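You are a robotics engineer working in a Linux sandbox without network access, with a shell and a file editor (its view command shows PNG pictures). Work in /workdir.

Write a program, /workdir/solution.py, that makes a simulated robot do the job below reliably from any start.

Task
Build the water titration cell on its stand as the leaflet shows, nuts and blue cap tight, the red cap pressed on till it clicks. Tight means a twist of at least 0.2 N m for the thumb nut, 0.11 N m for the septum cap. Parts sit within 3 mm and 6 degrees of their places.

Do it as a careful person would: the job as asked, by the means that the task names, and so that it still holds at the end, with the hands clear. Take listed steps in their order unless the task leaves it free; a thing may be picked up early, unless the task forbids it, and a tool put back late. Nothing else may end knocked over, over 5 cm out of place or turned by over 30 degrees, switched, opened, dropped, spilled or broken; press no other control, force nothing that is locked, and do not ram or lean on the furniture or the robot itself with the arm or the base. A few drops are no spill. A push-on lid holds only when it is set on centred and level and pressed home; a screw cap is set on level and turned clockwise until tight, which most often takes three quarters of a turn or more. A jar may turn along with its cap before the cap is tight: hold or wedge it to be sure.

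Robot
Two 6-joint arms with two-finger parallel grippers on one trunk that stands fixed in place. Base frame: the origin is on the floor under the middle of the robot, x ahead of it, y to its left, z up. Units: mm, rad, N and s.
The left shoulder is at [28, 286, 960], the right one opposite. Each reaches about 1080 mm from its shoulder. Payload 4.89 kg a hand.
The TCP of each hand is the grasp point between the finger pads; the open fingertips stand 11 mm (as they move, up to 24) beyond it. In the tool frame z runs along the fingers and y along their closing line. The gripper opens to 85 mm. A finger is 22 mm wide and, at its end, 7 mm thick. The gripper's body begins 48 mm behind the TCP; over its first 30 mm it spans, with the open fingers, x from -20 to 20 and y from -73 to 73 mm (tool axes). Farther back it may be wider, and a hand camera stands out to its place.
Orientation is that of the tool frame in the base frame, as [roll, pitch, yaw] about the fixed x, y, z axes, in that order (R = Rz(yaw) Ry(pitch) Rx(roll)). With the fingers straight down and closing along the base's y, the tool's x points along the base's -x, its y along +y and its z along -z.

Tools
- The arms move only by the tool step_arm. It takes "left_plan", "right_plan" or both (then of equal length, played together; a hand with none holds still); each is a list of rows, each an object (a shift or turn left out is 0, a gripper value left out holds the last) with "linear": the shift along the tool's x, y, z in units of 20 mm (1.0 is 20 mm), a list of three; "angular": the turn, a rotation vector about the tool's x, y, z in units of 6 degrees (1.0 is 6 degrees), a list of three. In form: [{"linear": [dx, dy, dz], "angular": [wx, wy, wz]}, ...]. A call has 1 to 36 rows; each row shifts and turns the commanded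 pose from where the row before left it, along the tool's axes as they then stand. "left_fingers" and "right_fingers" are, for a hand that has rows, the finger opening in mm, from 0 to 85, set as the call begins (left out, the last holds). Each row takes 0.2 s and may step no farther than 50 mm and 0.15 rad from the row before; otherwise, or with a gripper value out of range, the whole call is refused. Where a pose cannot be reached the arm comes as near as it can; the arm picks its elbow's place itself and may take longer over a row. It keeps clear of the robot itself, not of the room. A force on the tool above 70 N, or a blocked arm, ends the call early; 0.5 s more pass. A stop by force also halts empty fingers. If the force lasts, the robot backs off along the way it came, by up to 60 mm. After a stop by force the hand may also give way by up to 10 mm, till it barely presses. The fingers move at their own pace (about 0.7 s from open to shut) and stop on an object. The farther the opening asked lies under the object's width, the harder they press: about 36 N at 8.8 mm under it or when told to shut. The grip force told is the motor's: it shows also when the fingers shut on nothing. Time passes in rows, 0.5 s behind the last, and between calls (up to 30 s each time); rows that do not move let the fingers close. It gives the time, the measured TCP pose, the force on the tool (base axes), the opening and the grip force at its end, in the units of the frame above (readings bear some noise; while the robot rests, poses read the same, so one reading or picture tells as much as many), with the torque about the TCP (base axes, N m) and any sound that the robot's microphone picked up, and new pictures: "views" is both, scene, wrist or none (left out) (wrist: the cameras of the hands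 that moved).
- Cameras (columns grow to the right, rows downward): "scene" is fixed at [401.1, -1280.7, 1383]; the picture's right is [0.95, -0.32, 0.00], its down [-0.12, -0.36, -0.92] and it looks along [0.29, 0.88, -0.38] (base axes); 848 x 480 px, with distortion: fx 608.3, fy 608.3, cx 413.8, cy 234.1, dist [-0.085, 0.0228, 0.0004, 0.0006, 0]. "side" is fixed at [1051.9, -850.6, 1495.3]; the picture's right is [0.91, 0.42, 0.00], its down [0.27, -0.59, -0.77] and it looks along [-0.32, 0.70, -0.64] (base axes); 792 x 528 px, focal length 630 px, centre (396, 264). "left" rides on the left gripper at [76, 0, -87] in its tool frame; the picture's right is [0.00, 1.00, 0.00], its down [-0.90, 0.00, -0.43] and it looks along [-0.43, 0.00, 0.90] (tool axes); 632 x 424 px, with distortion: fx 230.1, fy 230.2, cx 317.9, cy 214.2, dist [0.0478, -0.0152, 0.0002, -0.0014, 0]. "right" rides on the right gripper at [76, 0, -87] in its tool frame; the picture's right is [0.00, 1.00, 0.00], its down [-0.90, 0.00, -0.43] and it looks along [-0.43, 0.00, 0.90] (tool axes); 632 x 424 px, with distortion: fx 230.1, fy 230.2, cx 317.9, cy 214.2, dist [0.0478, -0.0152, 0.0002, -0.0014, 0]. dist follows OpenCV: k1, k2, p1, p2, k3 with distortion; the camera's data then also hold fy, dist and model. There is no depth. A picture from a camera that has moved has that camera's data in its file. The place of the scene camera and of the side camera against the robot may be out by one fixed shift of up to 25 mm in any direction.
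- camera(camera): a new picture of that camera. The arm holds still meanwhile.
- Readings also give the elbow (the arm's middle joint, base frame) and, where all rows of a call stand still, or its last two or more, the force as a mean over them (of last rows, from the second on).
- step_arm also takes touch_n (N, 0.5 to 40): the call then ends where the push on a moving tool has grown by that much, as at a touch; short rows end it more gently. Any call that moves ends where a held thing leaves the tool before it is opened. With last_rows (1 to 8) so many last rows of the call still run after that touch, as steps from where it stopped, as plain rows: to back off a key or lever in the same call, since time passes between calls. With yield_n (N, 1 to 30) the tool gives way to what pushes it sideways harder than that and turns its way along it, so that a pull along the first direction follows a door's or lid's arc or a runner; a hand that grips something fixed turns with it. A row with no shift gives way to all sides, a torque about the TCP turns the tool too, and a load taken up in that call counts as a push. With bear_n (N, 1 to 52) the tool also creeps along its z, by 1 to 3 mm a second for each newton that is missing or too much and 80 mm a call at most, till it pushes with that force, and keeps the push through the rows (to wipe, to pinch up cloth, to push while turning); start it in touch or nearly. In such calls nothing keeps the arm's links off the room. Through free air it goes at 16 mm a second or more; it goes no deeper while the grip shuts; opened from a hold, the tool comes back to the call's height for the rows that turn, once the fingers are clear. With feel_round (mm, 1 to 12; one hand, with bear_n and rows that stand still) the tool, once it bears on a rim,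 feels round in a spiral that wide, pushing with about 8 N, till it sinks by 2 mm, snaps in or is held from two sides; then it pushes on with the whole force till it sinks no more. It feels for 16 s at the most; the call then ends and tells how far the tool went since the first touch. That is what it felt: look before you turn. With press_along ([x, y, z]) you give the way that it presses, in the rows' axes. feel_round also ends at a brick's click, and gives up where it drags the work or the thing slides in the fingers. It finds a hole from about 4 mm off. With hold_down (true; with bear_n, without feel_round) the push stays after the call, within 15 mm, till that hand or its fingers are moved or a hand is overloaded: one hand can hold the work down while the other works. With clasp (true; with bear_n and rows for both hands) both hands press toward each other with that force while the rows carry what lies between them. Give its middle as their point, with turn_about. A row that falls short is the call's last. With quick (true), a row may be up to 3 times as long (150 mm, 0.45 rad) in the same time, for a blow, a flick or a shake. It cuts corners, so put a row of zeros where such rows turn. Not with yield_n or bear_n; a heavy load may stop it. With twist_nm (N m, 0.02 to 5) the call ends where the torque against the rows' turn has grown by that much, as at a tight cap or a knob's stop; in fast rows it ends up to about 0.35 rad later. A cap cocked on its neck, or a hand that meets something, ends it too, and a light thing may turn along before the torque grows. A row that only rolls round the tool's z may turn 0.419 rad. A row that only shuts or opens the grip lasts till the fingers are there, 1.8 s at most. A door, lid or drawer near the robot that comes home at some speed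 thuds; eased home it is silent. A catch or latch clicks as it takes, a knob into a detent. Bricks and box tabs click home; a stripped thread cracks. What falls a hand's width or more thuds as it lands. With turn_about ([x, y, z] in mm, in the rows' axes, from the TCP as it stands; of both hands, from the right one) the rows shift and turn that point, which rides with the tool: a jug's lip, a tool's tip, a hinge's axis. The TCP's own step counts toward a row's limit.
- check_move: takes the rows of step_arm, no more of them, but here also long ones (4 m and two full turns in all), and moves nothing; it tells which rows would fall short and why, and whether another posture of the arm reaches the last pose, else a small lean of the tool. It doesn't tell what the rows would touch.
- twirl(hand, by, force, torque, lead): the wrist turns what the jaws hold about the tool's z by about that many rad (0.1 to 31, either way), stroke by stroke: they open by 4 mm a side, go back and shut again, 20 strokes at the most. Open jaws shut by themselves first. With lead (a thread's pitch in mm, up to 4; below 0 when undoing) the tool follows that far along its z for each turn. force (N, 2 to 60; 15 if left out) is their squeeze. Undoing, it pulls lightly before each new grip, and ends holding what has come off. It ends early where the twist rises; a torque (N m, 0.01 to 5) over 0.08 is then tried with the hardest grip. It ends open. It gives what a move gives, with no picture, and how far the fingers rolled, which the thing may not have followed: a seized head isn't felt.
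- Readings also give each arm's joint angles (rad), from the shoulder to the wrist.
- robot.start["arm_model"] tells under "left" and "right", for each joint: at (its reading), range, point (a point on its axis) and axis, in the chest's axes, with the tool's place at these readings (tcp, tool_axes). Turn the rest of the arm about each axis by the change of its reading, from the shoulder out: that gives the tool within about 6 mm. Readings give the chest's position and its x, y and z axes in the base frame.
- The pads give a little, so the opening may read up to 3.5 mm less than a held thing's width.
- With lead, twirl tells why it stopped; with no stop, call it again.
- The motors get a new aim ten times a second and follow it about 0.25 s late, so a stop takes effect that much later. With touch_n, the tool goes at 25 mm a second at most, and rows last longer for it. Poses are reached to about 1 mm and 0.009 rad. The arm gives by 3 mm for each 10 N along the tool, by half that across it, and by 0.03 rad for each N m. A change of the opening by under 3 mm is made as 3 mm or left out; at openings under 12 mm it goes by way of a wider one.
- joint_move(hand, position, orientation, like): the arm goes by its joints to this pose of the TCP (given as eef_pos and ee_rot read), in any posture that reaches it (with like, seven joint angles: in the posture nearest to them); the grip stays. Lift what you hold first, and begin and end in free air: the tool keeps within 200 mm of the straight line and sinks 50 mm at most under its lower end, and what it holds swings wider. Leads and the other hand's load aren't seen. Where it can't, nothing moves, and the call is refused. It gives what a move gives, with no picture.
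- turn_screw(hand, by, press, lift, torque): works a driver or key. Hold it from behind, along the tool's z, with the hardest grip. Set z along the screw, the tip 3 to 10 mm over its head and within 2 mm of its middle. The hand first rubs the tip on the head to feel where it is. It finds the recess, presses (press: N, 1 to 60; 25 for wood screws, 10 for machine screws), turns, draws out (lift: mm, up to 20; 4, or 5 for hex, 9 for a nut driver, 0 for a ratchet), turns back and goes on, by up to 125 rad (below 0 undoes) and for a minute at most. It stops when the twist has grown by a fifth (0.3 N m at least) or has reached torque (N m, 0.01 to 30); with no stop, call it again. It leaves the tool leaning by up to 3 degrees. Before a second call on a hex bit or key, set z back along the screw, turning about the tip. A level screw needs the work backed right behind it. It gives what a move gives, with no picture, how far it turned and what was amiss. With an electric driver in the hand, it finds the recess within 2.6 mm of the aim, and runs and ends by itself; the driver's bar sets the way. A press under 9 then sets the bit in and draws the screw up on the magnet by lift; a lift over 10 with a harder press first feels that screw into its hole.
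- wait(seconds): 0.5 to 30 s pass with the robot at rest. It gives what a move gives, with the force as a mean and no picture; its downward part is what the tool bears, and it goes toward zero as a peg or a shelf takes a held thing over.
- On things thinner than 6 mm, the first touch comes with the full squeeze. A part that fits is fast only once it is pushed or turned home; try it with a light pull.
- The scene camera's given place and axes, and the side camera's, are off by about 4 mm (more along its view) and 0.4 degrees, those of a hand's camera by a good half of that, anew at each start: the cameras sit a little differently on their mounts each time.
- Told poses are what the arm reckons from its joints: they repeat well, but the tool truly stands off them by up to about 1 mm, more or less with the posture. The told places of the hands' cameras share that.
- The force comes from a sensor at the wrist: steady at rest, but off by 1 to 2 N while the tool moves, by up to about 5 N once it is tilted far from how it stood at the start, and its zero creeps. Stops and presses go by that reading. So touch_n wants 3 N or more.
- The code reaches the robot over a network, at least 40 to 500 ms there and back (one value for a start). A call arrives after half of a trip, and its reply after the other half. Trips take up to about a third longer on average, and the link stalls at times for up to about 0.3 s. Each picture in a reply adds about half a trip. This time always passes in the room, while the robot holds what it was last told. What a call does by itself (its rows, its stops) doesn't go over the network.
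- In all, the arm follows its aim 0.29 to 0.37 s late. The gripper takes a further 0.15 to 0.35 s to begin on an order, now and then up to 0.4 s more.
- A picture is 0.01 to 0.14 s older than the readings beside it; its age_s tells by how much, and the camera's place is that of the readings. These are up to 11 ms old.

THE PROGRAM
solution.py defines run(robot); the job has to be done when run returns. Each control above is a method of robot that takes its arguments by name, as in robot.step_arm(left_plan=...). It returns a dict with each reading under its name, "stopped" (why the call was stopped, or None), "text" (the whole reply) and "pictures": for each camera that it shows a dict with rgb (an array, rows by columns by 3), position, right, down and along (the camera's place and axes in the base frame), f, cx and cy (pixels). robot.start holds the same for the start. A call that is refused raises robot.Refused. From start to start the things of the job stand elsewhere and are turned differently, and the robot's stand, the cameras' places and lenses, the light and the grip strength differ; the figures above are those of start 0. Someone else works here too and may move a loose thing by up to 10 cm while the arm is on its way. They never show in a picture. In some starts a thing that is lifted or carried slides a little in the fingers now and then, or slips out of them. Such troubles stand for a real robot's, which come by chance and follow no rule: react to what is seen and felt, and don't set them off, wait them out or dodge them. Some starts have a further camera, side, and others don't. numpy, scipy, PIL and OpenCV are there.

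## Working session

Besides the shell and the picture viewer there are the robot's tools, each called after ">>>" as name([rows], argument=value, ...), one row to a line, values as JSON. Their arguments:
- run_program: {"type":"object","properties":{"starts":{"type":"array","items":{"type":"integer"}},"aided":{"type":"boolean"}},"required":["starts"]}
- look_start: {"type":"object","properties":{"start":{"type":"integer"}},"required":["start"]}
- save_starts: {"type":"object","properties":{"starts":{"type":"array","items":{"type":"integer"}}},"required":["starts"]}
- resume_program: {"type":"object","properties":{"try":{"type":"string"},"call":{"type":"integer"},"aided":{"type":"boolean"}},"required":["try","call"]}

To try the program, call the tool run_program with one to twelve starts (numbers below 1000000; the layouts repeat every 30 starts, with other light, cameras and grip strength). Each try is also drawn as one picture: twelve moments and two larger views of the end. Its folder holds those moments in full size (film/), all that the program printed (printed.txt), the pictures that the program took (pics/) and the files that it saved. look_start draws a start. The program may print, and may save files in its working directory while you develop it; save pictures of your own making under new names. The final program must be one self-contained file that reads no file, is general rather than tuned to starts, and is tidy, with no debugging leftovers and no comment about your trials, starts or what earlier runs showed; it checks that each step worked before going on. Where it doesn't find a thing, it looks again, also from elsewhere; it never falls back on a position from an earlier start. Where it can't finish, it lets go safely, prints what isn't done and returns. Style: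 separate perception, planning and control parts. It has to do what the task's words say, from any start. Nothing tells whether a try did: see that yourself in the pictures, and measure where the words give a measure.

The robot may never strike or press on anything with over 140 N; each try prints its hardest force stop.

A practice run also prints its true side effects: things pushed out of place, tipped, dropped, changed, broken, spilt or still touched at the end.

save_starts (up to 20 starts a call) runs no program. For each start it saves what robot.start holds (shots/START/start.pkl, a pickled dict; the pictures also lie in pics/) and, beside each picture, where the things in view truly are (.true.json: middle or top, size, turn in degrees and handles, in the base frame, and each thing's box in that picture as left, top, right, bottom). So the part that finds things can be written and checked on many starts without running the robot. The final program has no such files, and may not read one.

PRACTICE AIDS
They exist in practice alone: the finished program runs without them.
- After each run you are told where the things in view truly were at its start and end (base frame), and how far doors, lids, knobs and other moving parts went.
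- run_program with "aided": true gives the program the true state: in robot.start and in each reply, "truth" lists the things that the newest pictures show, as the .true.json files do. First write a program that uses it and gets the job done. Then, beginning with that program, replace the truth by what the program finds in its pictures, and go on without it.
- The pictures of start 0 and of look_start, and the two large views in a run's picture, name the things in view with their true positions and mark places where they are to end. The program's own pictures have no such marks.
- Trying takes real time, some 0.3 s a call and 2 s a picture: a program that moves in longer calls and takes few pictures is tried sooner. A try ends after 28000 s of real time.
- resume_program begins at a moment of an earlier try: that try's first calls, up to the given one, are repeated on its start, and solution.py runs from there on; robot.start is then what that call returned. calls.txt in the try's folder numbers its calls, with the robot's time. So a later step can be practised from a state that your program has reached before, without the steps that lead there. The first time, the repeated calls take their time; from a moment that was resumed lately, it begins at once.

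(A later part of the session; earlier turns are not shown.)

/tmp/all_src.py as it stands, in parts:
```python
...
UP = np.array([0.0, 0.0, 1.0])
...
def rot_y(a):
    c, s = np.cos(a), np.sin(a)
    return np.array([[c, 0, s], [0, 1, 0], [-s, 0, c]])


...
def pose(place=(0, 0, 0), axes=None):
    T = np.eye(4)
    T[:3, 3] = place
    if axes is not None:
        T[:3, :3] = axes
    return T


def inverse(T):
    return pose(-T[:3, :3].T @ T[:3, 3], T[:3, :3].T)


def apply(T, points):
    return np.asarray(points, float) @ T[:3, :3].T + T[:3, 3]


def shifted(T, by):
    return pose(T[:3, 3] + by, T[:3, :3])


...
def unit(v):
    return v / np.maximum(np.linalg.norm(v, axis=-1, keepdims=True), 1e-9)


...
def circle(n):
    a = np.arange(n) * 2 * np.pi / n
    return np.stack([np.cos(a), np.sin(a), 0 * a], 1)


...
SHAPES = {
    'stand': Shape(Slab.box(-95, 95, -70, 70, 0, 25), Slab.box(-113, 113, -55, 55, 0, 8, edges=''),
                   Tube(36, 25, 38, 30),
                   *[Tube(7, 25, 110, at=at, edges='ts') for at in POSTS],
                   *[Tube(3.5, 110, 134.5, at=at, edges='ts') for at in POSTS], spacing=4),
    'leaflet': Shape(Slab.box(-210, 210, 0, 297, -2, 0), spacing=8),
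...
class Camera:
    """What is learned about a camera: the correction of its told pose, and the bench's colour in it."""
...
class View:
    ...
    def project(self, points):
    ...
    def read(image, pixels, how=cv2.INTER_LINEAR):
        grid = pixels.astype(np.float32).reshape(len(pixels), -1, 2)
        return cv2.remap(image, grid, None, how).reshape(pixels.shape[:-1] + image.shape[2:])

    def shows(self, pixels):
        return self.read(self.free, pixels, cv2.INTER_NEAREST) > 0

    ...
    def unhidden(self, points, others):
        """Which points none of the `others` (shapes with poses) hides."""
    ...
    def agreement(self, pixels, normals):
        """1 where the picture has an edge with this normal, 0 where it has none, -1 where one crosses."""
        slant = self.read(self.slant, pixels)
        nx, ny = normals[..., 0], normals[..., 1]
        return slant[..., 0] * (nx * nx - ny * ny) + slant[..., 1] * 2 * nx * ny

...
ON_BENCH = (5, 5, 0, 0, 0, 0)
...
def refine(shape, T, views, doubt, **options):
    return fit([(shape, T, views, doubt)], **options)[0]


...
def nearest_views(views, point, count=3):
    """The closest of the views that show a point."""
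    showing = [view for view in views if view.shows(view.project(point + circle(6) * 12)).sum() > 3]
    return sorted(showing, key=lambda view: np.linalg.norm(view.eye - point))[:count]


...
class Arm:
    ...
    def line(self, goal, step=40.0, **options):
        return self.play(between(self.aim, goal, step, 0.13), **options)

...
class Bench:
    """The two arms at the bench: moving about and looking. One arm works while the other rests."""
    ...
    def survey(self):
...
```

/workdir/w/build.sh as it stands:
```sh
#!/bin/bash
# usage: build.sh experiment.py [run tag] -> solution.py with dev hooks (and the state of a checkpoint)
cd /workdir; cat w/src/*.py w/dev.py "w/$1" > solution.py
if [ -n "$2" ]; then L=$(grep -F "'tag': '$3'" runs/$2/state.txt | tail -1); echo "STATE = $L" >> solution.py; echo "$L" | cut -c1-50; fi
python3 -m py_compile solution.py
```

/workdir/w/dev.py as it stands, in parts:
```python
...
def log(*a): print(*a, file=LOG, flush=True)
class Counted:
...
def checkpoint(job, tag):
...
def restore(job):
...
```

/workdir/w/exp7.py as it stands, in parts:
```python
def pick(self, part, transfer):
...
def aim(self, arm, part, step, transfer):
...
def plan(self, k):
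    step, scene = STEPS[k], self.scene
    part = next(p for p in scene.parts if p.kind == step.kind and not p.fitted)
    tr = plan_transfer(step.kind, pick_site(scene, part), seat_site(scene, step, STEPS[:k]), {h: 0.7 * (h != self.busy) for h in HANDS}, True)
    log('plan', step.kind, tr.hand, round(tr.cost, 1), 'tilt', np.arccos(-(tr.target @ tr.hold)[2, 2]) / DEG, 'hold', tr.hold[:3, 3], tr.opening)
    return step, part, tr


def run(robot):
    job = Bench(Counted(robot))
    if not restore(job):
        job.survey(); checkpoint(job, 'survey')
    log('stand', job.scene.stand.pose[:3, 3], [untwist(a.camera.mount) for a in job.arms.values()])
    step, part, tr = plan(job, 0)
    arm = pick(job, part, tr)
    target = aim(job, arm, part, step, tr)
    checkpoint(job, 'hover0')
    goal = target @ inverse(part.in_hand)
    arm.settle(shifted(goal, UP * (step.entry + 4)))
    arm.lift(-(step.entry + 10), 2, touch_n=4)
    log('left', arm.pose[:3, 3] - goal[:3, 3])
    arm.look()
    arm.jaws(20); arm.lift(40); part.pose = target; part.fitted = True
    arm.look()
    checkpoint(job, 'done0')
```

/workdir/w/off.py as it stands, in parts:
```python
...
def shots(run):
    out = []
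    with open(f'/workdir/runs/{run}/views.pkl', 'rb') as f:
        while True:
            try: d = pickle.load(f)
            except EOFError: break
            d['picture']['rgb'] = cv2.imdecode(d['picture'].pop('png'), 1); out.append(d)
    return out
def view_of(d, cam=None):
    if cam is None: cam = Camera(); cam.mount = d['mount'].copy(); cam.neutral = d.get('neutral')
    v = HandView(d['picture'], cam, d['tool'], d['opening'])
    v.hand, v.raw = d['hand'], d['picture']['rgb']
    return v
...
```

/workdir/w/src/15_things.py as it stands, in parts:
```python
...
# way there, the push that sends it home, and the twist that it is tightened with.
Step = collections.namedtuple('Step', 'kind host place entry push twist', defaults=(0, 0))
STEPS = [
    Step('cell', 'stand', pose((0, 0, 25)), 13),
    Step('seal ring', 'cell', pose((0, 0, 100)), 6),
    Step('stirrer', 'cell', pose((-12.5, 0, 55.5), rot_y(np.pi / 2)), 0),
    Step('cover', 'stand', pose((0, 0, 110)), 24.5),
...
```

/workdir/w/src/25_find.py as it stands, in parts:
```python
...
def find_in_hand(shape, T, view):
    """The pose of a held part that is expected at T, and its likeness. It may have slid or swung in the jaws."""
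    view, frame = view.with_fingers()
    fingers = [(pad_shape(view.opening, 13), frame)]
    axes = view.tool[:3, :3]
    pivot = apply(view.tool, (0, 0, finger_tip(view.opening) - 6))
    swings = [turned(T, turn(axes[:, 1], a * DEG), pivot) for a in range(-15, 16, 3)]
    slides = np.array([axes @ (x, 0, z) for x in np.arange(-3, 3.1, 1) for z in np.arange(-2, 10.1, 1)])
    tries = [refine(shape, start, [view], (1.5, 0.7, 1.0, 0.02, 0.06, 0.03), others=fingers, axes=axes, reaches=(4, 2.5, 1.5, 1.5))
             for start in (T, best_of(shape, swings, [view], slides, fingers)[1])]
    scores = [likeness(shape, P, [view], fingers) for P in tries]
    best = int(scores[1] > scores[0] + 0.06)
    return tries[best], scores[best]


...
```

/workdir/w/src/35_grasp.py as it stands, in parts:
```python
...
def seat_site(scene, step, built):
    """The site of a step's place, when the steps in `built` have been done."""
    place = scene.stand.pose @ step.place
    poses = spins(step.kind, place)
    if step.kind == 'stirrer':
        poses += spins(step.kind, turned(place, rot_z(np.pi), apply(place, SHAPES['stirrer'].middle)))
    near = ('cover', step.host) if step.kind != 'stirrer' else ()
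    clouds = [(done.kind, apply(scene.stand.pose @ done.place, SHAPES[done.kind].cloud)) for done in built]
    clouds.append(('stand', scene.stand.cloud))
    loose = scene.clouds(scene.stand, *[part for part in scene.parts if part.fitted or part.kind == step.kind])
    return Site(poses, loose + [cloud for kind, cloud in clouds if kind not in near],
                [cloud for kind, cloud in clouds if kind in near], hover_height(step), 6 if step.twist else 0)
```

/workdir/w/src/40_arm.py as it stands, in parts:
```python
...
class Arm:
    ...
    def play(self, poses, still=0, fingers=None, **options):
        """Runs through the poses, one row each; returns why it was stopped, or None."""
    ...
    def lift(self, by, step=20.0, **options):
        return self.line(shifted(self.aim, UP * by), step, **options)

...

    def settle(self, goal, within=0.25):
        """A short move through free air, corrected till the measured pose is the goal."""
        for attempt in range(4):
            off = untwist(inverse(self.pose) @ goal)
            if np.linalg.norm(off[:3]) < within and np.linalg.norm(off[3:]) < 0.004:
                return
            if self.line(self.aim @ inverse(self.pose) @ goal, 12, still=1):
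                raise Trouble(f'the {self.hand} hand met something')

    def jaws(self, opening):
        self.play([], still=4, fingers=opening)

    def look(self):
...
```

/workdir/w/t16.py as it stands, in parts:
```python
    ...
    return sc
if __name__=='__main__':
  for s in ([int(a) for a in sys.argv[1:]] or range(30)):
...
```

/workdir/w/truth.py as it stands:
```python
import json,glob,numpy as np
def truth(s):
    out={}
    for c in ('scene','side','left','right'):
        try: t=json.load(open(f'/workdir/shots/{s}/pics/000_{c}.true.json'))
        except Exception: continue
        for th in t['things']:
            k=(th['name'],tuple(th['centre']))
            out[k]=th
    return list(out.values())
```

View /workdir/w/a.png

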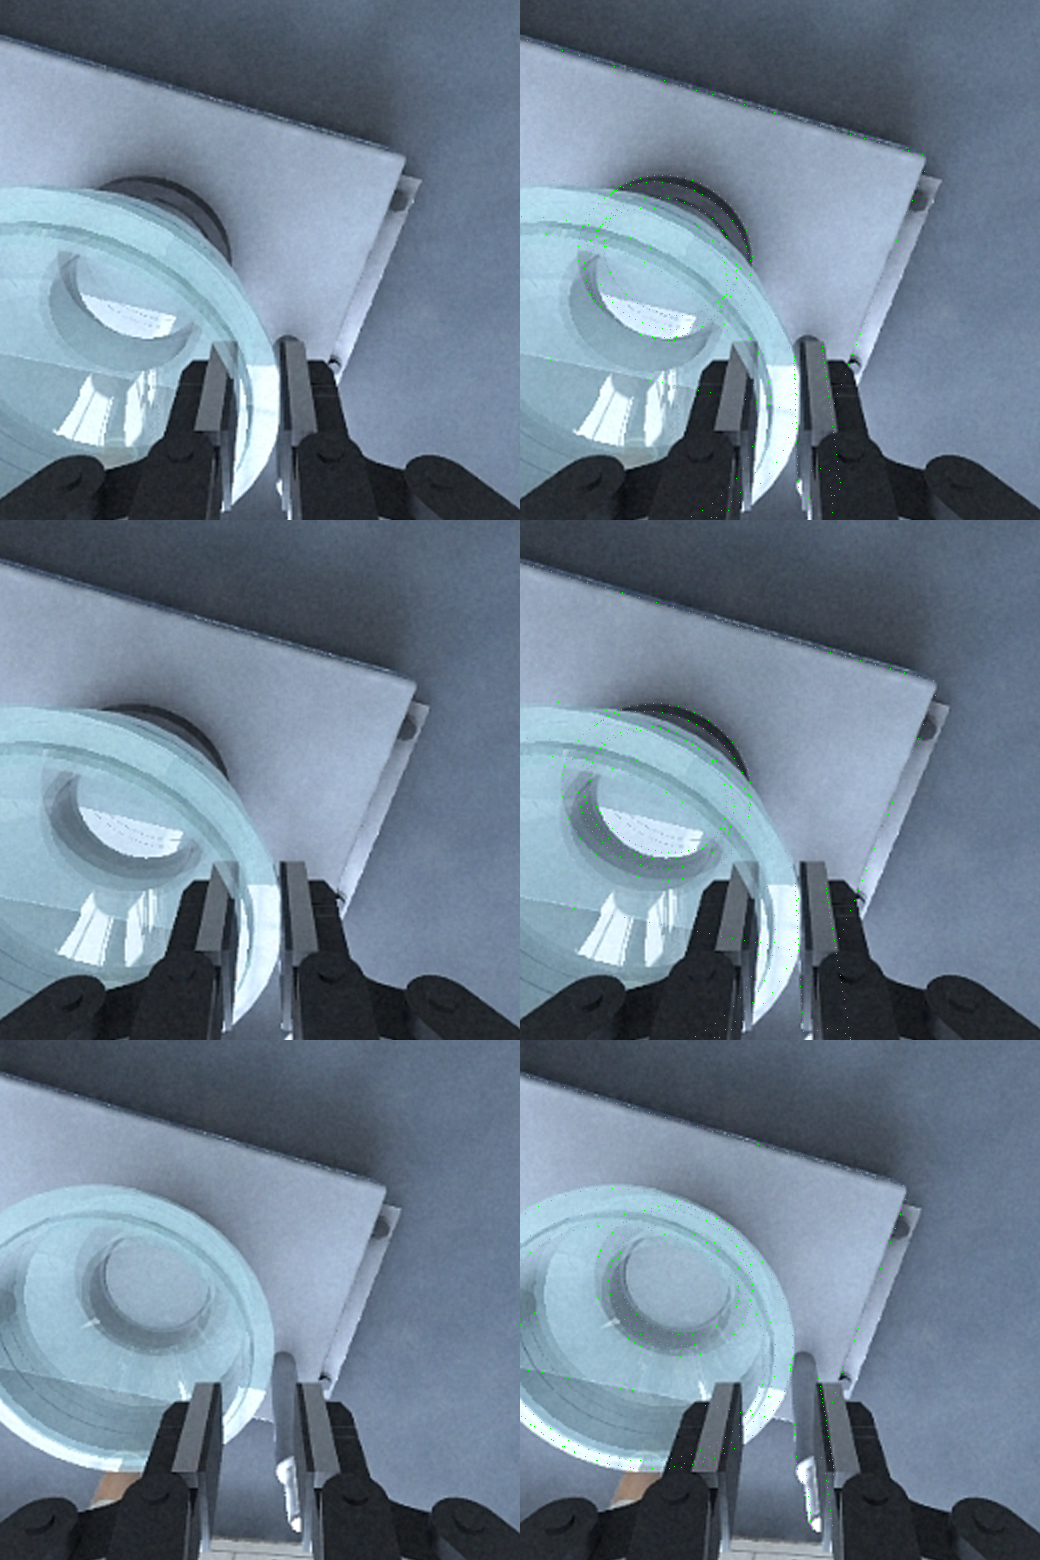

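```bash
cd /workdir/w; python3 - <<'E'
p='src/15_things.py'; s=open(p).read()
s=s.replace("""Step = collections.namedtuple('Step', 'kind host place entry push twist', defaults=(0, 0))""","""Step = collections.namedtuple('Step', 'kind host place entry push twist drop', defaults=(0, 0, 0))""")
s=s.replace("pose((0, 0, 100)), 6),","pose((0, 0, 100)), 6, drop=3.6),").replace("rot_y(np.pi / 2)), 0),","rot_y(np.pi / 2)), 0, drop=5),")
open(p,'w').write(s)
p='src/35_grasp.py'; s=open(p).read()
s=s.replace("place = scene.stand.pose @ step.place\n","place = shifted(scene.stand.pose @ step.place, UP * step.drop)\n")
s=s.replace("near = ('cover', step.host) if step.kind != 'stirrer' else ()","near = {'cover', step.host} - {'stand'}")
open(p,'w').write(s)
p='src/40_arm.py'; s=open(p).read()
s=s.replace("def settle(self, goal, within=0.25):","def settle(self, goal, within=0.5):").replace("for attempt in range(4):","for _ in range(2):").replace("< 0.004","< 0.007")
open(p,'w').write(s)
p='src/25_find.py'; s=open(p).read()
s=s.replace("(1.5, 0.7, 1.0, 0.02, 0.06, 0.03)","(1.0, 0.4, 0.3, 0.02, 0.05, 0.03)")
open(p,'w').write(s)
p='exp7.py'; s=open(p).read()
s=s[:s.index('def run(robot)')]
open('lib7.py','w').write(s)
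E
cat > exp8.py <<'E'
def run(robot):
    job = Bench(Counted(robot))
    if not restore(job):
        job.survey(); checkpoint(job, 'survey')
    for k in range(sum(p.fitted for p in job.scene.parts), 4):
        step, part, tr = plan(job, k)
        arm = pick(job, part, tr)
        target = aim(job, arm, part, step, tr)
        checkpoint(job, f'hover{k}')
        goal = target @ inverse(part.in_hand)
        above = max(step.entry, 8) + 4
        arm.settle(shifted(goal, UP * above))
        arm.lift(-(above + 4 + step.drop), 2, touch_n=4)
        log('left', arm.pose[:3, 3] - goal[:3, 3])
        arm.look()
        arm.jaws(arm.opening + 5); arm.lift(70 if k == 2 else 40); part.pose = shifted(target, -UP * step.drop); part.fitted = True; part.in_hand = None
        arm.play([], still=2, fingers=60)
        arm.look()
        checkpoint(job, f'done{k}')
E
sed -i 's#w/dev.py "w/$1"#w/dev.py w/lib7.py "w/$1"#' build.sh; ./build.sh exp8.py; python3 t16.py 0 2 25
```

```text
0: cell:r-0 seal:l15 stir:r-0 cove:l15 nut:r22 nut:r-0 sept:r-0 blue:r15 stop:r-0 bush:r8 drai:r-0 indi:r8 gene:r15 dryi:r-22(11) red :l15 3s
2: cell:l-0 seal:l-0 stir:l-0 cove:l-0 nut:l-0 nut:r-0 sept:r-0 blue:r-0 stop:l-0 bush:r-0 drai:r-0 indi:r-0 gene:l8 dryi:r8 red :l8 2s
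25: cell:r-0 seal:r-0 stir:r-0 cove:r-0 nut:r-0 nut:r-0 sept:r-0 blue:r-30 stop:r-0 bush:r-0 drai:r-0 indi:r-0 gene:r-8 dryi:r-0 red :r-8 5s
```

>>> run_program(starts=[0,2])

```text
start 0: the program ran to its end; ended at 186 s after 88 calls; force stops 0; side effects: none; picture: runs/015_start0/film.png
truly, at the start (base frame, mm): titration cell middle [769.0, 54.0, 780.0], turned 117.0 degrees; cell stirrer middle [814.0, -247.0, 745.0], turned -116.0 degrees; seal ring middle [1048.0, 291.0, 744.0], turned 91.0 degrees; cell cover middle [736.0, 237.0, 752.0], turned 3.0 degrees; septum middle [865.0, -424.0, 771.0], turned -105.0 degrees; electrode bush middle [687.0, -181.0, 752.0], turned -177.0 degrees; bored stopper middle [793.0, -457.0, 751.0], turned 2.0 degrees; indicator electrode middle [917.0, -414.0, 794.0], turned -105.0 degrees; drain tube middle [904.0, -459.0, 788.0], turned -105.0 degrees; generator electrode middle [702.0, -257.0, 783.0], turned 89.0 degrees; drying tube middle [997.0, -81.0, 775.0], turned -42.0 degrees; thumb nut middle [876.0, -236.0, 747.0], turned 155.0 degrees; thumb nut middle [773.0, -177.0, 747.0], turned 141.0 degrees; septum cap middle [989.0, -218.0, 750.0], turned -38.0 degrees; drying tube cap middle [712.0, -110.0, 746.0], turned 175.0 degrees; electrode holder middle [899.0, -386.0, 755.0], turned -105.0 degrees
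truly, at the end (base frame, mm): titration cell middle [870.0, -80.0, 806.0], turned 103.0 degrees; cell stirrer middle [872.0, -75.0, 775.0], turned -87.0 degrees; seal ring middle [870.0, -81.0, 846.0], turned 72.0 degrees; cell cover middle [870.0, -80.0, 862.0], turned -90.0 degrees; septum middle [865.0, -424.0, 771.0], turned -105.0 degrees; electrode bush middle [687.0, -181.0, 752.0], turned -177.0 degrees; bored stopper middle [793.0, -457.0, 751.0], turned 2.0 degrees; indicator electrode middle [917.0, -414.0, 794.0], turned -105.0 degrees; drain tube middle [904.0, -459.0, 788.0], turned -105.0 degrees; generator electrode middle [702.0, -257.0, 783.0], turned 89.0 degrees; drying tube middle [997.0, -81.0, 775.0], turned -42.0 degrees; thumb nut middle [876.0, -236.0, 747.0], turned 155.0 degrees; thumb nut middle [773.0, -177.0, 747.0], turned 141.0 degrees; septum cap middle [989.0, -218.0, 750.0], turned -38.0 degrees; drying tube cap middle [712.0, -110.0, 746.0], turned 175.0 degrees; leaflet middle [1170.0, -106.0, 873.0], turned -83.0 degrees

start 2: the program crashed; ended at 156 s after 81 calls; force stops 1, the hardest at 77 N; side effects: kf cell is still touched; picture: runs/015_start2/film.png
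truly, at the start (base frame, mm): titration cell middle [907.0, 165.0, 780.0], turned -128.0 degrees; cell stirrer middle [612.0, 85.0, 745.0], turned -175.0 degrees; seal ring middle [898.0, 346.0, 744.0], turned -1.0 degrees; cell cover middle [700.0, 281.0, 752.0], turned 119.0 degrees; septum middle [866.0, -381.0, 771.0], turned -74.0 degrees; electrode bush middle [618.0, -7.0, 752.0], turned 53.0 degrees; bored stopper middle [702.0, 11.0, 751.0], turned 163.0 degrees; indicator electrode middle [905.0, -346.0, 794.0], turned -74.0 degrees; drain tube middle [917.0, -391.0, 788.0], turned -74.0 degrees; generator electrode middle [710.0, -242.0, 783.0], turned 137.0 degrees; drying tube middle [733.0, -337.0, 775.0], turned 98.0 degrees; thumb nut middle [683.0, -56.0, 747.0], turned -10.0 degrees; thumb nut middle [703.0, -135.0, 747.0], turned 140.0 degrees; septum cap middle [625.0, -139.0, 750.0], turned -55.0 degrees; drying tube cap middle [660.0, -205.0, 746.0], turned 167.0 degrees
truly, at the end (base frame, mm): titration cell middle [697.0, 253.0, 805.0], turned -68.0 degrees; cell stirrer middle [697.0, 257.0, 773.0], turned 164.0 degrees; seal ring middle [697.0, 253.0, 844.0], turned 43.0 degrees; cell cover middle [700.0, 281.0, 752.0], turned 119.0 degrees; septum middle [866.0, -381.0, 771.0], turned -74.0 degrees; electrode bush middle [618.0, -7.0, 752.0], turned 53.0 degrees; bored stopper middle [702.0, 11.0, 751.0], turned 163.0 degrees; indicator electrode middle [905.0, -346.0, 794.0], turned -74.0 degrees; drain tube middle [917.0, -391.0, 788.0], turned -74.0 degrees; generator electrode middle [710.0, -242.0, 783.0], turned 137.0 degrees; drying tube middle [733.0, -337.0, 775.0], turned 98.0 degrees; thumb nut middle [683.0, -56.0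, 747.0], turned -10.0 degrees; thumb nut middle [703.0, -135.0, 747.0], turned 140.0 degrees; septum cap middle [625.0, -139.0, 750.0], turned -55.0 degrees; drying tube cap middle [660.0, -205.0, 746.0], turned 167.0 degrees
Traceback (most recent call last):
  File "solution.py", line 1431, in run
    arm = pick(job, part, tr)
  File "solution.py", line 1396, in pick
    arm.settle(grasp, 0.4)
    ~~~~~~~~~~^^^^^^^^^^^^
  File "solution.py", line 1237, in settle
    raise Trouble(f'the {self.hand} hand met something')
<run_path>.Trouble: the left hand met something
```

```bash
cd /workdir/runs; for s in 0 2; do sed -n '/checkpoint survey/,$p' 015_start$s/log.txt | grep -vE "^   #.*[0-9]   $|shot" | cut -c1-170; done
```

```text
== checkpoint survey call 18 cpu 13
plan cell right 1.7 tilt 1.2074182697257333e-06 hold [ 0.   49.   86.55] 20.5
   #19 50s r [746.5  97.2 871.1] off [ 1.6  0.  -0.4] F [-0.3 -0.5  0. ] T [ 0.06 -0.06  0.01] w 20.0 0.1 {'fingers': 20.5}  
  seen cell [-0.46 -0.19  0.  ] 0.52
   #23 56s r [744.8  96.1 827.3] off [ 0.8 -0.5  0.7] F [-0.7 -0.4 -0.3] T [ 0.07 -0.11  0.01] w 20.0 0.0 {'touch_n': 4}  
   #26 60s r [744.1  97.5 827.2] off [0.7 0.4 0.6] F [-0.4 -0.9 -0.2] T [ 0.02 -0.15  0.01] w 11.6 35.9 {'fingers': 0.0}  
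  in hand [-2.02 -0.03  5.11] [ 0.23 -0.19  0.  ] 0.53
  stand [ 0.2  -0.99 -0.88] -0.05654359109167694 0.41169973091017786
== checkpoint hover0 call 29 cpu 14
   #32 72s r [857.1 -34.8 855.7] off [ 0.1 -1.   2.6] F [ 0.7 -1.  -1.6] T [-0.06 -0.12  0.05] w 11.6 35.7 {'touch_n': 4} stopped in row 11 (right hand): the force on the
left [ 0.2  -0.73 -0.94]
   #34 75s r [856.7 -34.  855.7] off [-0.4  0.8  0. ] F [-0.5 -0.8 -0.7] T [ 0.15 -0.19  0.  ] w 16.8 0.0 {'fingers': 16.6}  
   #36 78s r [856.5 -34.7 895.9] off [-0.6  0.1  0.2] F [-0.9 -0.6 -0.2] T [ 0.1 -0.1  0. ] w 60.3 0.0 {'fingers': 60.0}  
== checkpoint done0 call 37 cpu 14
plan seal ring left 7.2 tilt 22.000000000000032 hold [ -0.16 -51.3   30.17] 17.5
   #39 91s l [1037.   241.3  815.3] off [-0.1 -1.2  0.1] F [ 1.  -0.4  0.1] T [0.09 0.18 0.02] w 17.7 0.1 {'fingers': 17.5}  
  seen seal ring [-0.95 -0.18  0.  ] 0.94
   #43 97s l [1036.3  242.2  771.1] off [0.3 0.4 1. ] F [1.  0.  0.5] T [0.03 0.2  0.03] w 17.7 0.0 {'touch_n': 4}  
   #45 100s l [1035.9  242.1  769.8] off [0.1 0.2 0.7] F [ 1.2 -0.2 -0. ] T [0.08 0.23 0.03] w 6.4 34.7 {'fingers': 0.0}  
  in hand [-3.5  -0.05 -0.07] [-0.39  0.29  0.35] 0.79
  stand [0.53 0.8  0.3 ] 0.12925605974248489 0.4177006961443476
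== checkpoint hover1 call 48 cpu 15
   #51 113s l [ 842.5 -122.1  873.9] off [-0.1  0.1  9.2] F [ 1.2 -0.5  0.9] T [0.08 0.14 0.01] w 6.4 34.9 {'touch_n': 4} stopped in row 9 (left hand): the force on the t
left [-0.22 -0.05  1.15]
   #53 115s l [ 842.4 -122.1  874.2] off [-0.1  0.   0.3] F [ 1.  -0.8  0.3] T [0.14 0.19 0.03] w 10.7 0.0 {'fingers': 11.4}  
   #55 119s l [ 842.2 -122.   913.9] off [-0.3  0.1  0. ] F [ 0.8 -0.7 -1. ] T [0.08 0.13 0.03] w 60.0 0.0 {'fingers': 60.0}  
== checkpoint done1 call 56 cpu 15
plan stirrer right 4.1 tilt 0.0 hold [22.5  0.  11. ] 19
   #58 132s r [ 814.7 -245.3  812.4] off [-0.4  0.1 -0.1] F [-0.2 -0.1 -0.1] T [ 0.03 -0.02  0.01] w 19.1 0.1 {'fingers': 19.0}  
  seen stirrer [ 0.52 -0.41  0.38] 0.51
   #61 136s r [ 815.3 -246.2  767.8] off [ 0.   0.1 -0. ] F [-0.9 -0.9 -0.3] T [ 0.12 -0.12  0.01] w 19.1 0.1 {'touch_n': 4}  
   #62 138s r [ 815.3 -246.2  767.8] off [ 0.   0.1 -0. ] F [-0.9 -1.  -0.4] T [ 0.17 -0.16  0.01] w 9.6 36.0 {'fingers': 0.0}  
  in hand [1.46 0.02 0.61] [-0.   14.61  0.1 ] 0.13
  stand [ 0.51  0.56 -0.67] 0.09907712273525977 0.5053672105675149
== checkpoint hover2 call 65 cpu 15
   #68 149s r [871.8 -81.5 823.6] off [ 0.3  0.3 12.5] F [-2.5 -0.4  1.5] T [ 0.07 -0.31 -0.06] w 9.3 35.6 {'touch_n': 4} stopped in row 8 (right hand): the force on the 
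left [0.27 0.75 3.61]
   #70 152s r [872.3 -81.3 825.8] off [0.5 0.2 2.2] F [-2.  -0.3  3.2] T [ 0.12 -0.24 -0.05] w 13.9 0.1 {'fingers': 14.3}  
   #72 156s r [872.  -81.6 893.4] off [ 0.2 -0.1 -0.2] F [-2.3 -0.8 -0.7] T [ 0.16 -0.32 -0.07] w 60.0 0.1 {'fingers': 60.0}  
== checkpoint done2 call 73 cpu 15
plan cover right 3.9 tilt 8.000000000000071 hold [-19.28  21.72  36.75] 41
   #74 160s r [717.3 258.4 822. ] off [ 0.1 -0.3  0.2] F [-0.6 -0.3 -0.4] T [ 0.05 -0.11 -0.02] w 40.9 0.1 {'fingers': 41.0}  
  seen cover [ 0.08 -1.41  0.  ] 0.59
   #77 165s r [717.2 257.  776.8] off [-0.  -0.3  0.1] F [-0.6 -0.1  0.2] T [ 0.02 -0.1   0.  ] w 40.9 0.0 {'touch_n': 4}  
   #78 167s r [717.1 257.  776.6] off [-0.1 -0.3 -0.1] F [-1.2 -0.4  0.8] T [ 0.15 -0.21 -0.02] w 29.9 35.4 {'fingers': 0.0}  
  in hand [ 0.61 -0.3  -0.13] [ 0.17 -0.48  0.1 ] 0.49
  stand [-0.92 -0.54 -0.12] 0.14479168210463647 0.7513359480746346
== checkpoint hover3 call 81 cpu 16
   #83 180s r [892.2 -61.7 887. ] off [-0.1  0.2  4.5] F [-0.7 -0.3 -1.8] T [-0.03 -0.1  -0.04] w 29.9 35.6 {'touch_n': 4} stopped in row 17 (right hand): the force on th
left [-0.08  0.18  0.51]
   #85 183s r [891.7 -61.6 887.1] off [-0.5  0.1  0.1] F [-0.2  0.1 -1.4] T [-0.08 -0.03 -0.01] w 34.8 0.0 {'fingers': 34.9}  
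   #87 186s r [891.6 -61.5 926.6] off [-0.6  0.2 -0.4] F [-0.9 -0.  -0.4] T [-0.01 -0.14 -0.01] w 60.9 0.0 {'fingers': 60.0}  
== checkpoint done3 call 88 cpu 16
== checkpoint survey call 18 cpu 12
plan cell left 2.4 tilt 2.091309789151873e-06 hold [  0.   -49.    86.55] 20.5
   #20 52s l [891.5 117.  867.4] off [-1.8  0.2 -4.1] F [0.  0.  0.5] T [0.   0.01 0.03] w 19.9 0.1 {'fingers': 20.5}  
  seen cell [0.36 0.32 0.  ] 0.62
   #23 56s l [893.8 117.7 826.7] off [0.1 0.5 0.2] F [-0.2 -0.1  0.8] T [ 0.   -0.04  0.03] w 19.9 0.1 {'touch_n': 4}  
   #26 60s l [893.7 116.  826.6] off [ 0.2 -0.2  0.7] F [0.  0.1 0.5] T [0.08 0.   0.01] w 11.7 43.7 {'fingers': 0.0}  
  in hand [-1.83 -0.53  5.98] [ 0.61 -0.68  0.01] 0.55
  stand [ 0.82 -0.12 -0.59] 0.3803723439203337 0.4448404807900638
== checkpoint hover0 call 29 cpu 13
   #32 71s l [796.  -74.2 859.1] off [0.8 0.8 7. ] F [ 2.2  1.3 -2.3] T [ 0.15 -0.11 -0.02] w 11.7 43.7 {'touch_n': 4} stopped in row 10 (left hand): the force on the too
left [1.29 0.15 2.63]
   #34 73s l [795.  -74.5 860.2] off [-1.  -0.3  1.1] F [ 0.3 -0.1 -0.4] T [ 0.07 -0.01  0.02] w 17.2 0.0 {'fingers': 16.7}  
   #36 76s l [794.8 -73.9 900.4] off [-1.2  0.3  1.3] F [ 0.3 -0.6 -0.3] T [0.08 0.05 0.01] w 60.1 0.1 {'fingers': 60.0}  
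== checkpoint done0 call 37 cpu 13
plan seal ring left 3.0 tilt 2.091309789151873e-06 hold [  0.   -51.3   27.45] 17.5
   #38 80s l [896.  293.4 809.8] off [-1.2 -0.8 -2.7] F [-0.1 -0.6  1.1] T [ 0.09 -0.02  0.03] w 17.9 0.1 {'fingers': 17.5}  
  seen seal ring [0.61 0.52 0.  ] 0.93
   #42 85s l [897.5 295.  767.4] off [ 0.2 -0.1 -0.1] F [-0.4 -0.7  0.6] T [ 0.09 -0.05  0.02] w 17.9 0.0 {'touch_n': 4}  
   #45 90s l [897.7 295.1 767.4] off [0.6 0.  0. ] F [-0.1 -0.2  0.6] T [-0.03  0.    0.02] w 8.6 43.9 {'fingers': 0.0}  
  in hand [ 0.06 -0.47  0.12] [-0.18 -0.13 -0.  ] 0.81
  stand [ 0.97  0.12 -0.84] 0.32442797699751147 0.6114983428358391
== checkpoint hover1 call 48 cpu 14
   #51 100s l [795.5 -74.3 871. ] off [ 0.6 -0.2  7.8] F [-0.5 -0.2  1.3] T [ 0.04 -0.09  0.02] w 8.6 43.4 {'touch_n': 4} stopped in row 9 (left hand): the force on the t
left [ 0.22 -0.21  0.56]
   #53 102s l [795.4 -74.4 871.2] off [-0.1 -0.1  0.2] F [-0.3 -0.3  0.4] T [ 0.06 -0.03  0.02] w 13.3 0.1 {'fingers': 13.6}  
   #55 106s l [795.5 -74.1 910.9] off [ 0.   0.2 -0.1] F [-0.2 -0.3 -0.1] T [ 0.06 -0.06  0.  ] w 60.1 0.0 {'fingers': 60.0}  
== checkpoint done1 call 56 cpu 14
plan stirrer left 3.3 tilt 1.7075472925031877e-06 hold [-21.5   0.   11. ] 19
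   #57 109s l [610.6  85.2 813.3] off [-0.2  0.8  1.1] F [-0.3 -0.2  0.1] T [ 0.02 -0.05  0.03] w 18.7 0.1 {'fingers': 19.0}  
  seen stirrer [ 0.34 -0.34  0.18] 0.51
   #61 114s l [611.9  83.  767.1] off [ 0.1 -0.4 -0.7] F [-0.3 -0.5  0.4] T [ 0.06 -0.04  0.02] w 18.7 0.1 {'touch_n': 4}  
   #64 119s l [611.   84.  767.8] off [ 0.  -0.2 -0.3] F [-0.2 -0.3  0.1] T [ 0.07 -0.02  0.02] w 9.4 43.8 {'fingers': 0.0}  
  in hand [-2.03 -0.13 -1.45] [ 0.   -2.96  0.13] 0.12
  stand [ 0.24 -1.14 -1.28] -0.043646615406008296 0.5835003267173388
== checkpoint hover2 call 67 cpu 15
   #70 132s l [820.5 -29.4 814.2] off [ 0.8 -0.   3.8] F [-0.6  0.   1.4] T [ 0.02 -0.01  0.03] w 9.4 43.5 {'touch_n': 4} stopped in row 11 (left hand): the force on the 
left [ 0.82 -0.66 -5.13]
   #72 138s l [820.2 -29.3 814.7] off [-0.3  0.1  0.5] F [-1.7  0.8  1.8] T [-0.01  0.07  0.03] w 9.4 0.1 {'fingers': 14.4}  
   #74 146s l [820.3 -29.3 883.8] off [-0.2  0.1 -0.4] F [-0.3 -0.5 -2. ] T [ 0.06 -0.06  0.03] w 9.4 0.1 {'fingers': 60.0}  
== checkpoint done2 call 75 cpu 15
plan cover left 2.6 tilt 2.091309789151873e-06 hold [-20.5   20.5   34.98] 41
   #76 150s l [690.4 253.2 819.3] off [-0.4  0.  -0.7] F [-0.6  0.  -1.5] T [-0.02 -0.07  0.03] w 9.4 0.0 {'fingers': 41.0}  
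  seen cover [0.32 0.11 0.  ] 0.36
   #80 154s l [692.5 253.5 813.2] off [ 0.7  0.1 37.8] F [-0.4 -0.4  1.1] T [ 0.05 -0.05  0.02] w 9.4 0.1 {'touch_n': 4} stopped in row 4 (left hand): the force on the to
   #81 156s l [696.8 251.8 812.7] off [ 5.7 -1.5 37.7] F [-2.2  0.3  3.9] T [ 0.03 -0.09  0.01] w 9.8 0.0  stopped in row 5 (left hand): the force on the tool passed its 
```

```bash
cd /workdir/w; python3 show.py 015_start0:14,16,18,19,20,22 -r 130 -s 2 -c 3 -z 70 -k none -p
```

```text
(no output)
```

View /workdir/w/a.png

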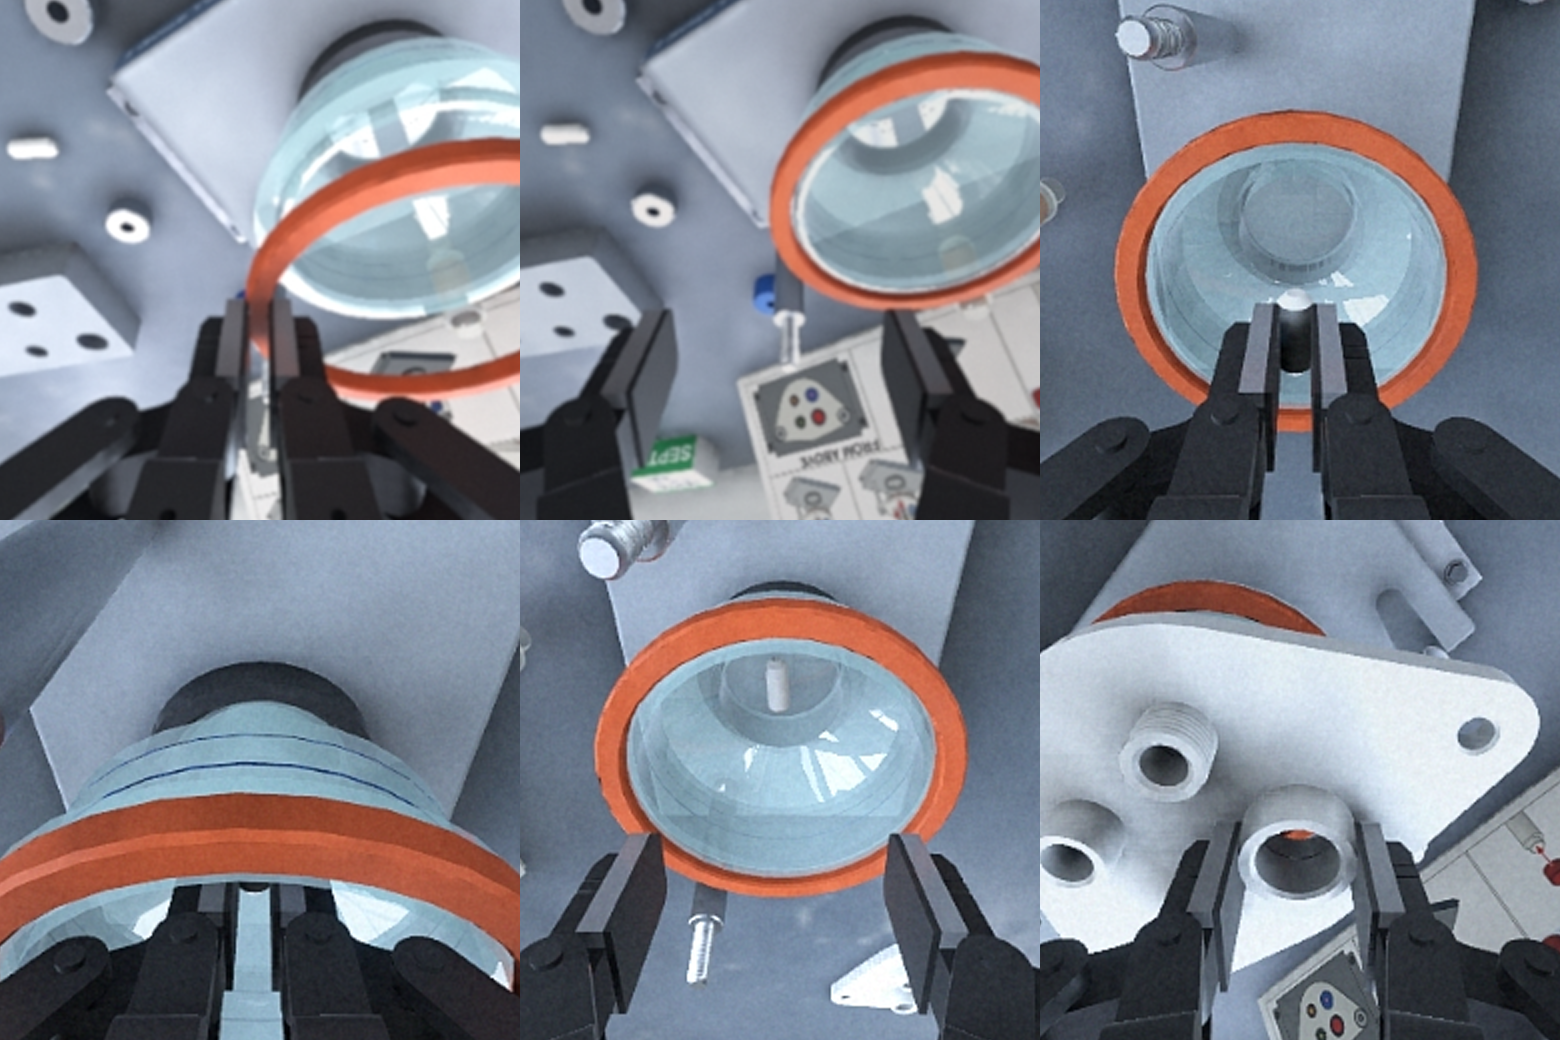

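```bash
cd /workdir/w; cat > rz.py <<'E'
from off import *
def rz(pairs, rs, zs, solid=None, others=()):
    """mean edge agreement of circles (r,z) round each pose's z axis"""
    ring=circle(120); tang=np.cross(UP,ring); tot=np.zeros((len(zs),len(rs))); cnt=tot.copy()
    for v,T in pairs:
        for i,z in enumerate(zs):
            P=apply(T,rs[:,None,None]*ring+UP*z); px=v.project(P); al=unit(v.project(P+0.1*tang@T[:3,:3].T)-px); n=np.stack([-al[...,1],al[...,0]],-1)
            sh=v.shows(px)
            if solid is not None: sh&=v.unhidden(P.reshape(-1,3),[(solid,T)]).reshape(sh.shape)
            g=(v.read(v.rgb,px+0.6*n)-v.read(v.rgb,px-0.6*n)); g=np.minimum(np.linalg.norm(g,axis=-1)/25,1)
            tot[i]+=(np.maximum(v.agreement(px,n),0)*np.sqrt(g)*sh).sum(1); cnt[i]+=sh.sum(1)
    return tot/(cnt+10)
def peaks(M,rs,zs,n=12):
    top=(M==maximum_filter(M,7)); k=np.argwhere(top)[np.argsort(-M[top])[:n]]
    return [(round(float(rs[j]),1),round(float(zs[i]),1),round(float(M[i,j]),2)) for i,j in k]
def pic(M,rs,zs,path='a.png',s=4):
    im=cv2.applyColorMap((255*np.clip(M/M.max(),0,1)**1.5).astype(np.uint8),cv2.COLORMAP_INFERNO)[::-1]; im=cv2.resize(im,None,fx=s,fy=s,interpolation=cv2.INTER_CUBIC)
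    for z in np.arange(np.ceil(zs[0]/10)*10,zs[-1],10): y=int((zs[-1]-z)/(zs[1]-zs[0])*s+s/2); cv2.line(im,(0,y),(12,y),(0,255,0)); cv2.putText(im,f'{z:.0f}',(14,y+4),0,.4,(0,255,0))
    for r in np.arange(np.ceil(rs[0]/10)*10,rs[-1],10): x=int((r-rs[0])/(rs[1]-rs[0])*s+s/2); cv2.line(im,(x,0),(x,12),(0,255,0)); cv2.putText(im,f'{r:.0f}',(x-6,24),0,.4,(0,255,0))
    if path: cv2.imwrite(path,im)
    return im
if __name__=='__main__':
    pairs=[]
    for run in ('014_start0','014_start2','014_start25','015_start0','015_start2'):
        D=shots(run); last={d['hand']:d for d in D}; V=[]
        for d in D[:9]:
            c=Camera(); c.mount=last[d['hand']]['mount']; c.neutral=d['neutral']; V.append(view_of(d,c))
        T=[T for k,T,_,_ in D[8]['things'] if k=='cell'][0]; vs=nearest_views(V,T[:3,3],5)
        T=refine(SHAPES['cell'],T,vs,ON_BENCH); pairs+=[(v,T) for v in vs]+[(V[8],T)]
        d=D[11]; S=[T for k,T,_,_ in d['things'] if k=='stand'][0]; v=view_of(d); T=refine(SHAPES['cell'],S@pose((0,0,25)),[v],ON_BENCH); pairs+=[(v,T)]*2
    rs,zs=np.arange(15,60,.5),np.arange(-4,88,.5); M=rz(pairs,rs,zs); print(peaks(M,rs,zs,16)); pic(M,rs,zs)
E
python3 rz.py
```

```text
[(54.0, 76.5, 0.79), (46.5, 73.5, 0.61), (45.0, 78.5, 0.58), (43.5, 81.0, 0.58), (24.5, 4.0, 0.53), (46.0, 43.0, 0.47), (24.5, 28.0, 0.47), (46.5, 84.5, 0.46), (48.0, 81.5, 0.45), (41.0, 51.5, 0.43), (27.5, 23.0, 0.41), (50.5, 58.5, 0.36), (38.0, 6.0, 0.26), (37.0, 12.0, 0.25), (30.5, 65.0, 0.19), (27.0, 62.0, 0.15)]
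```

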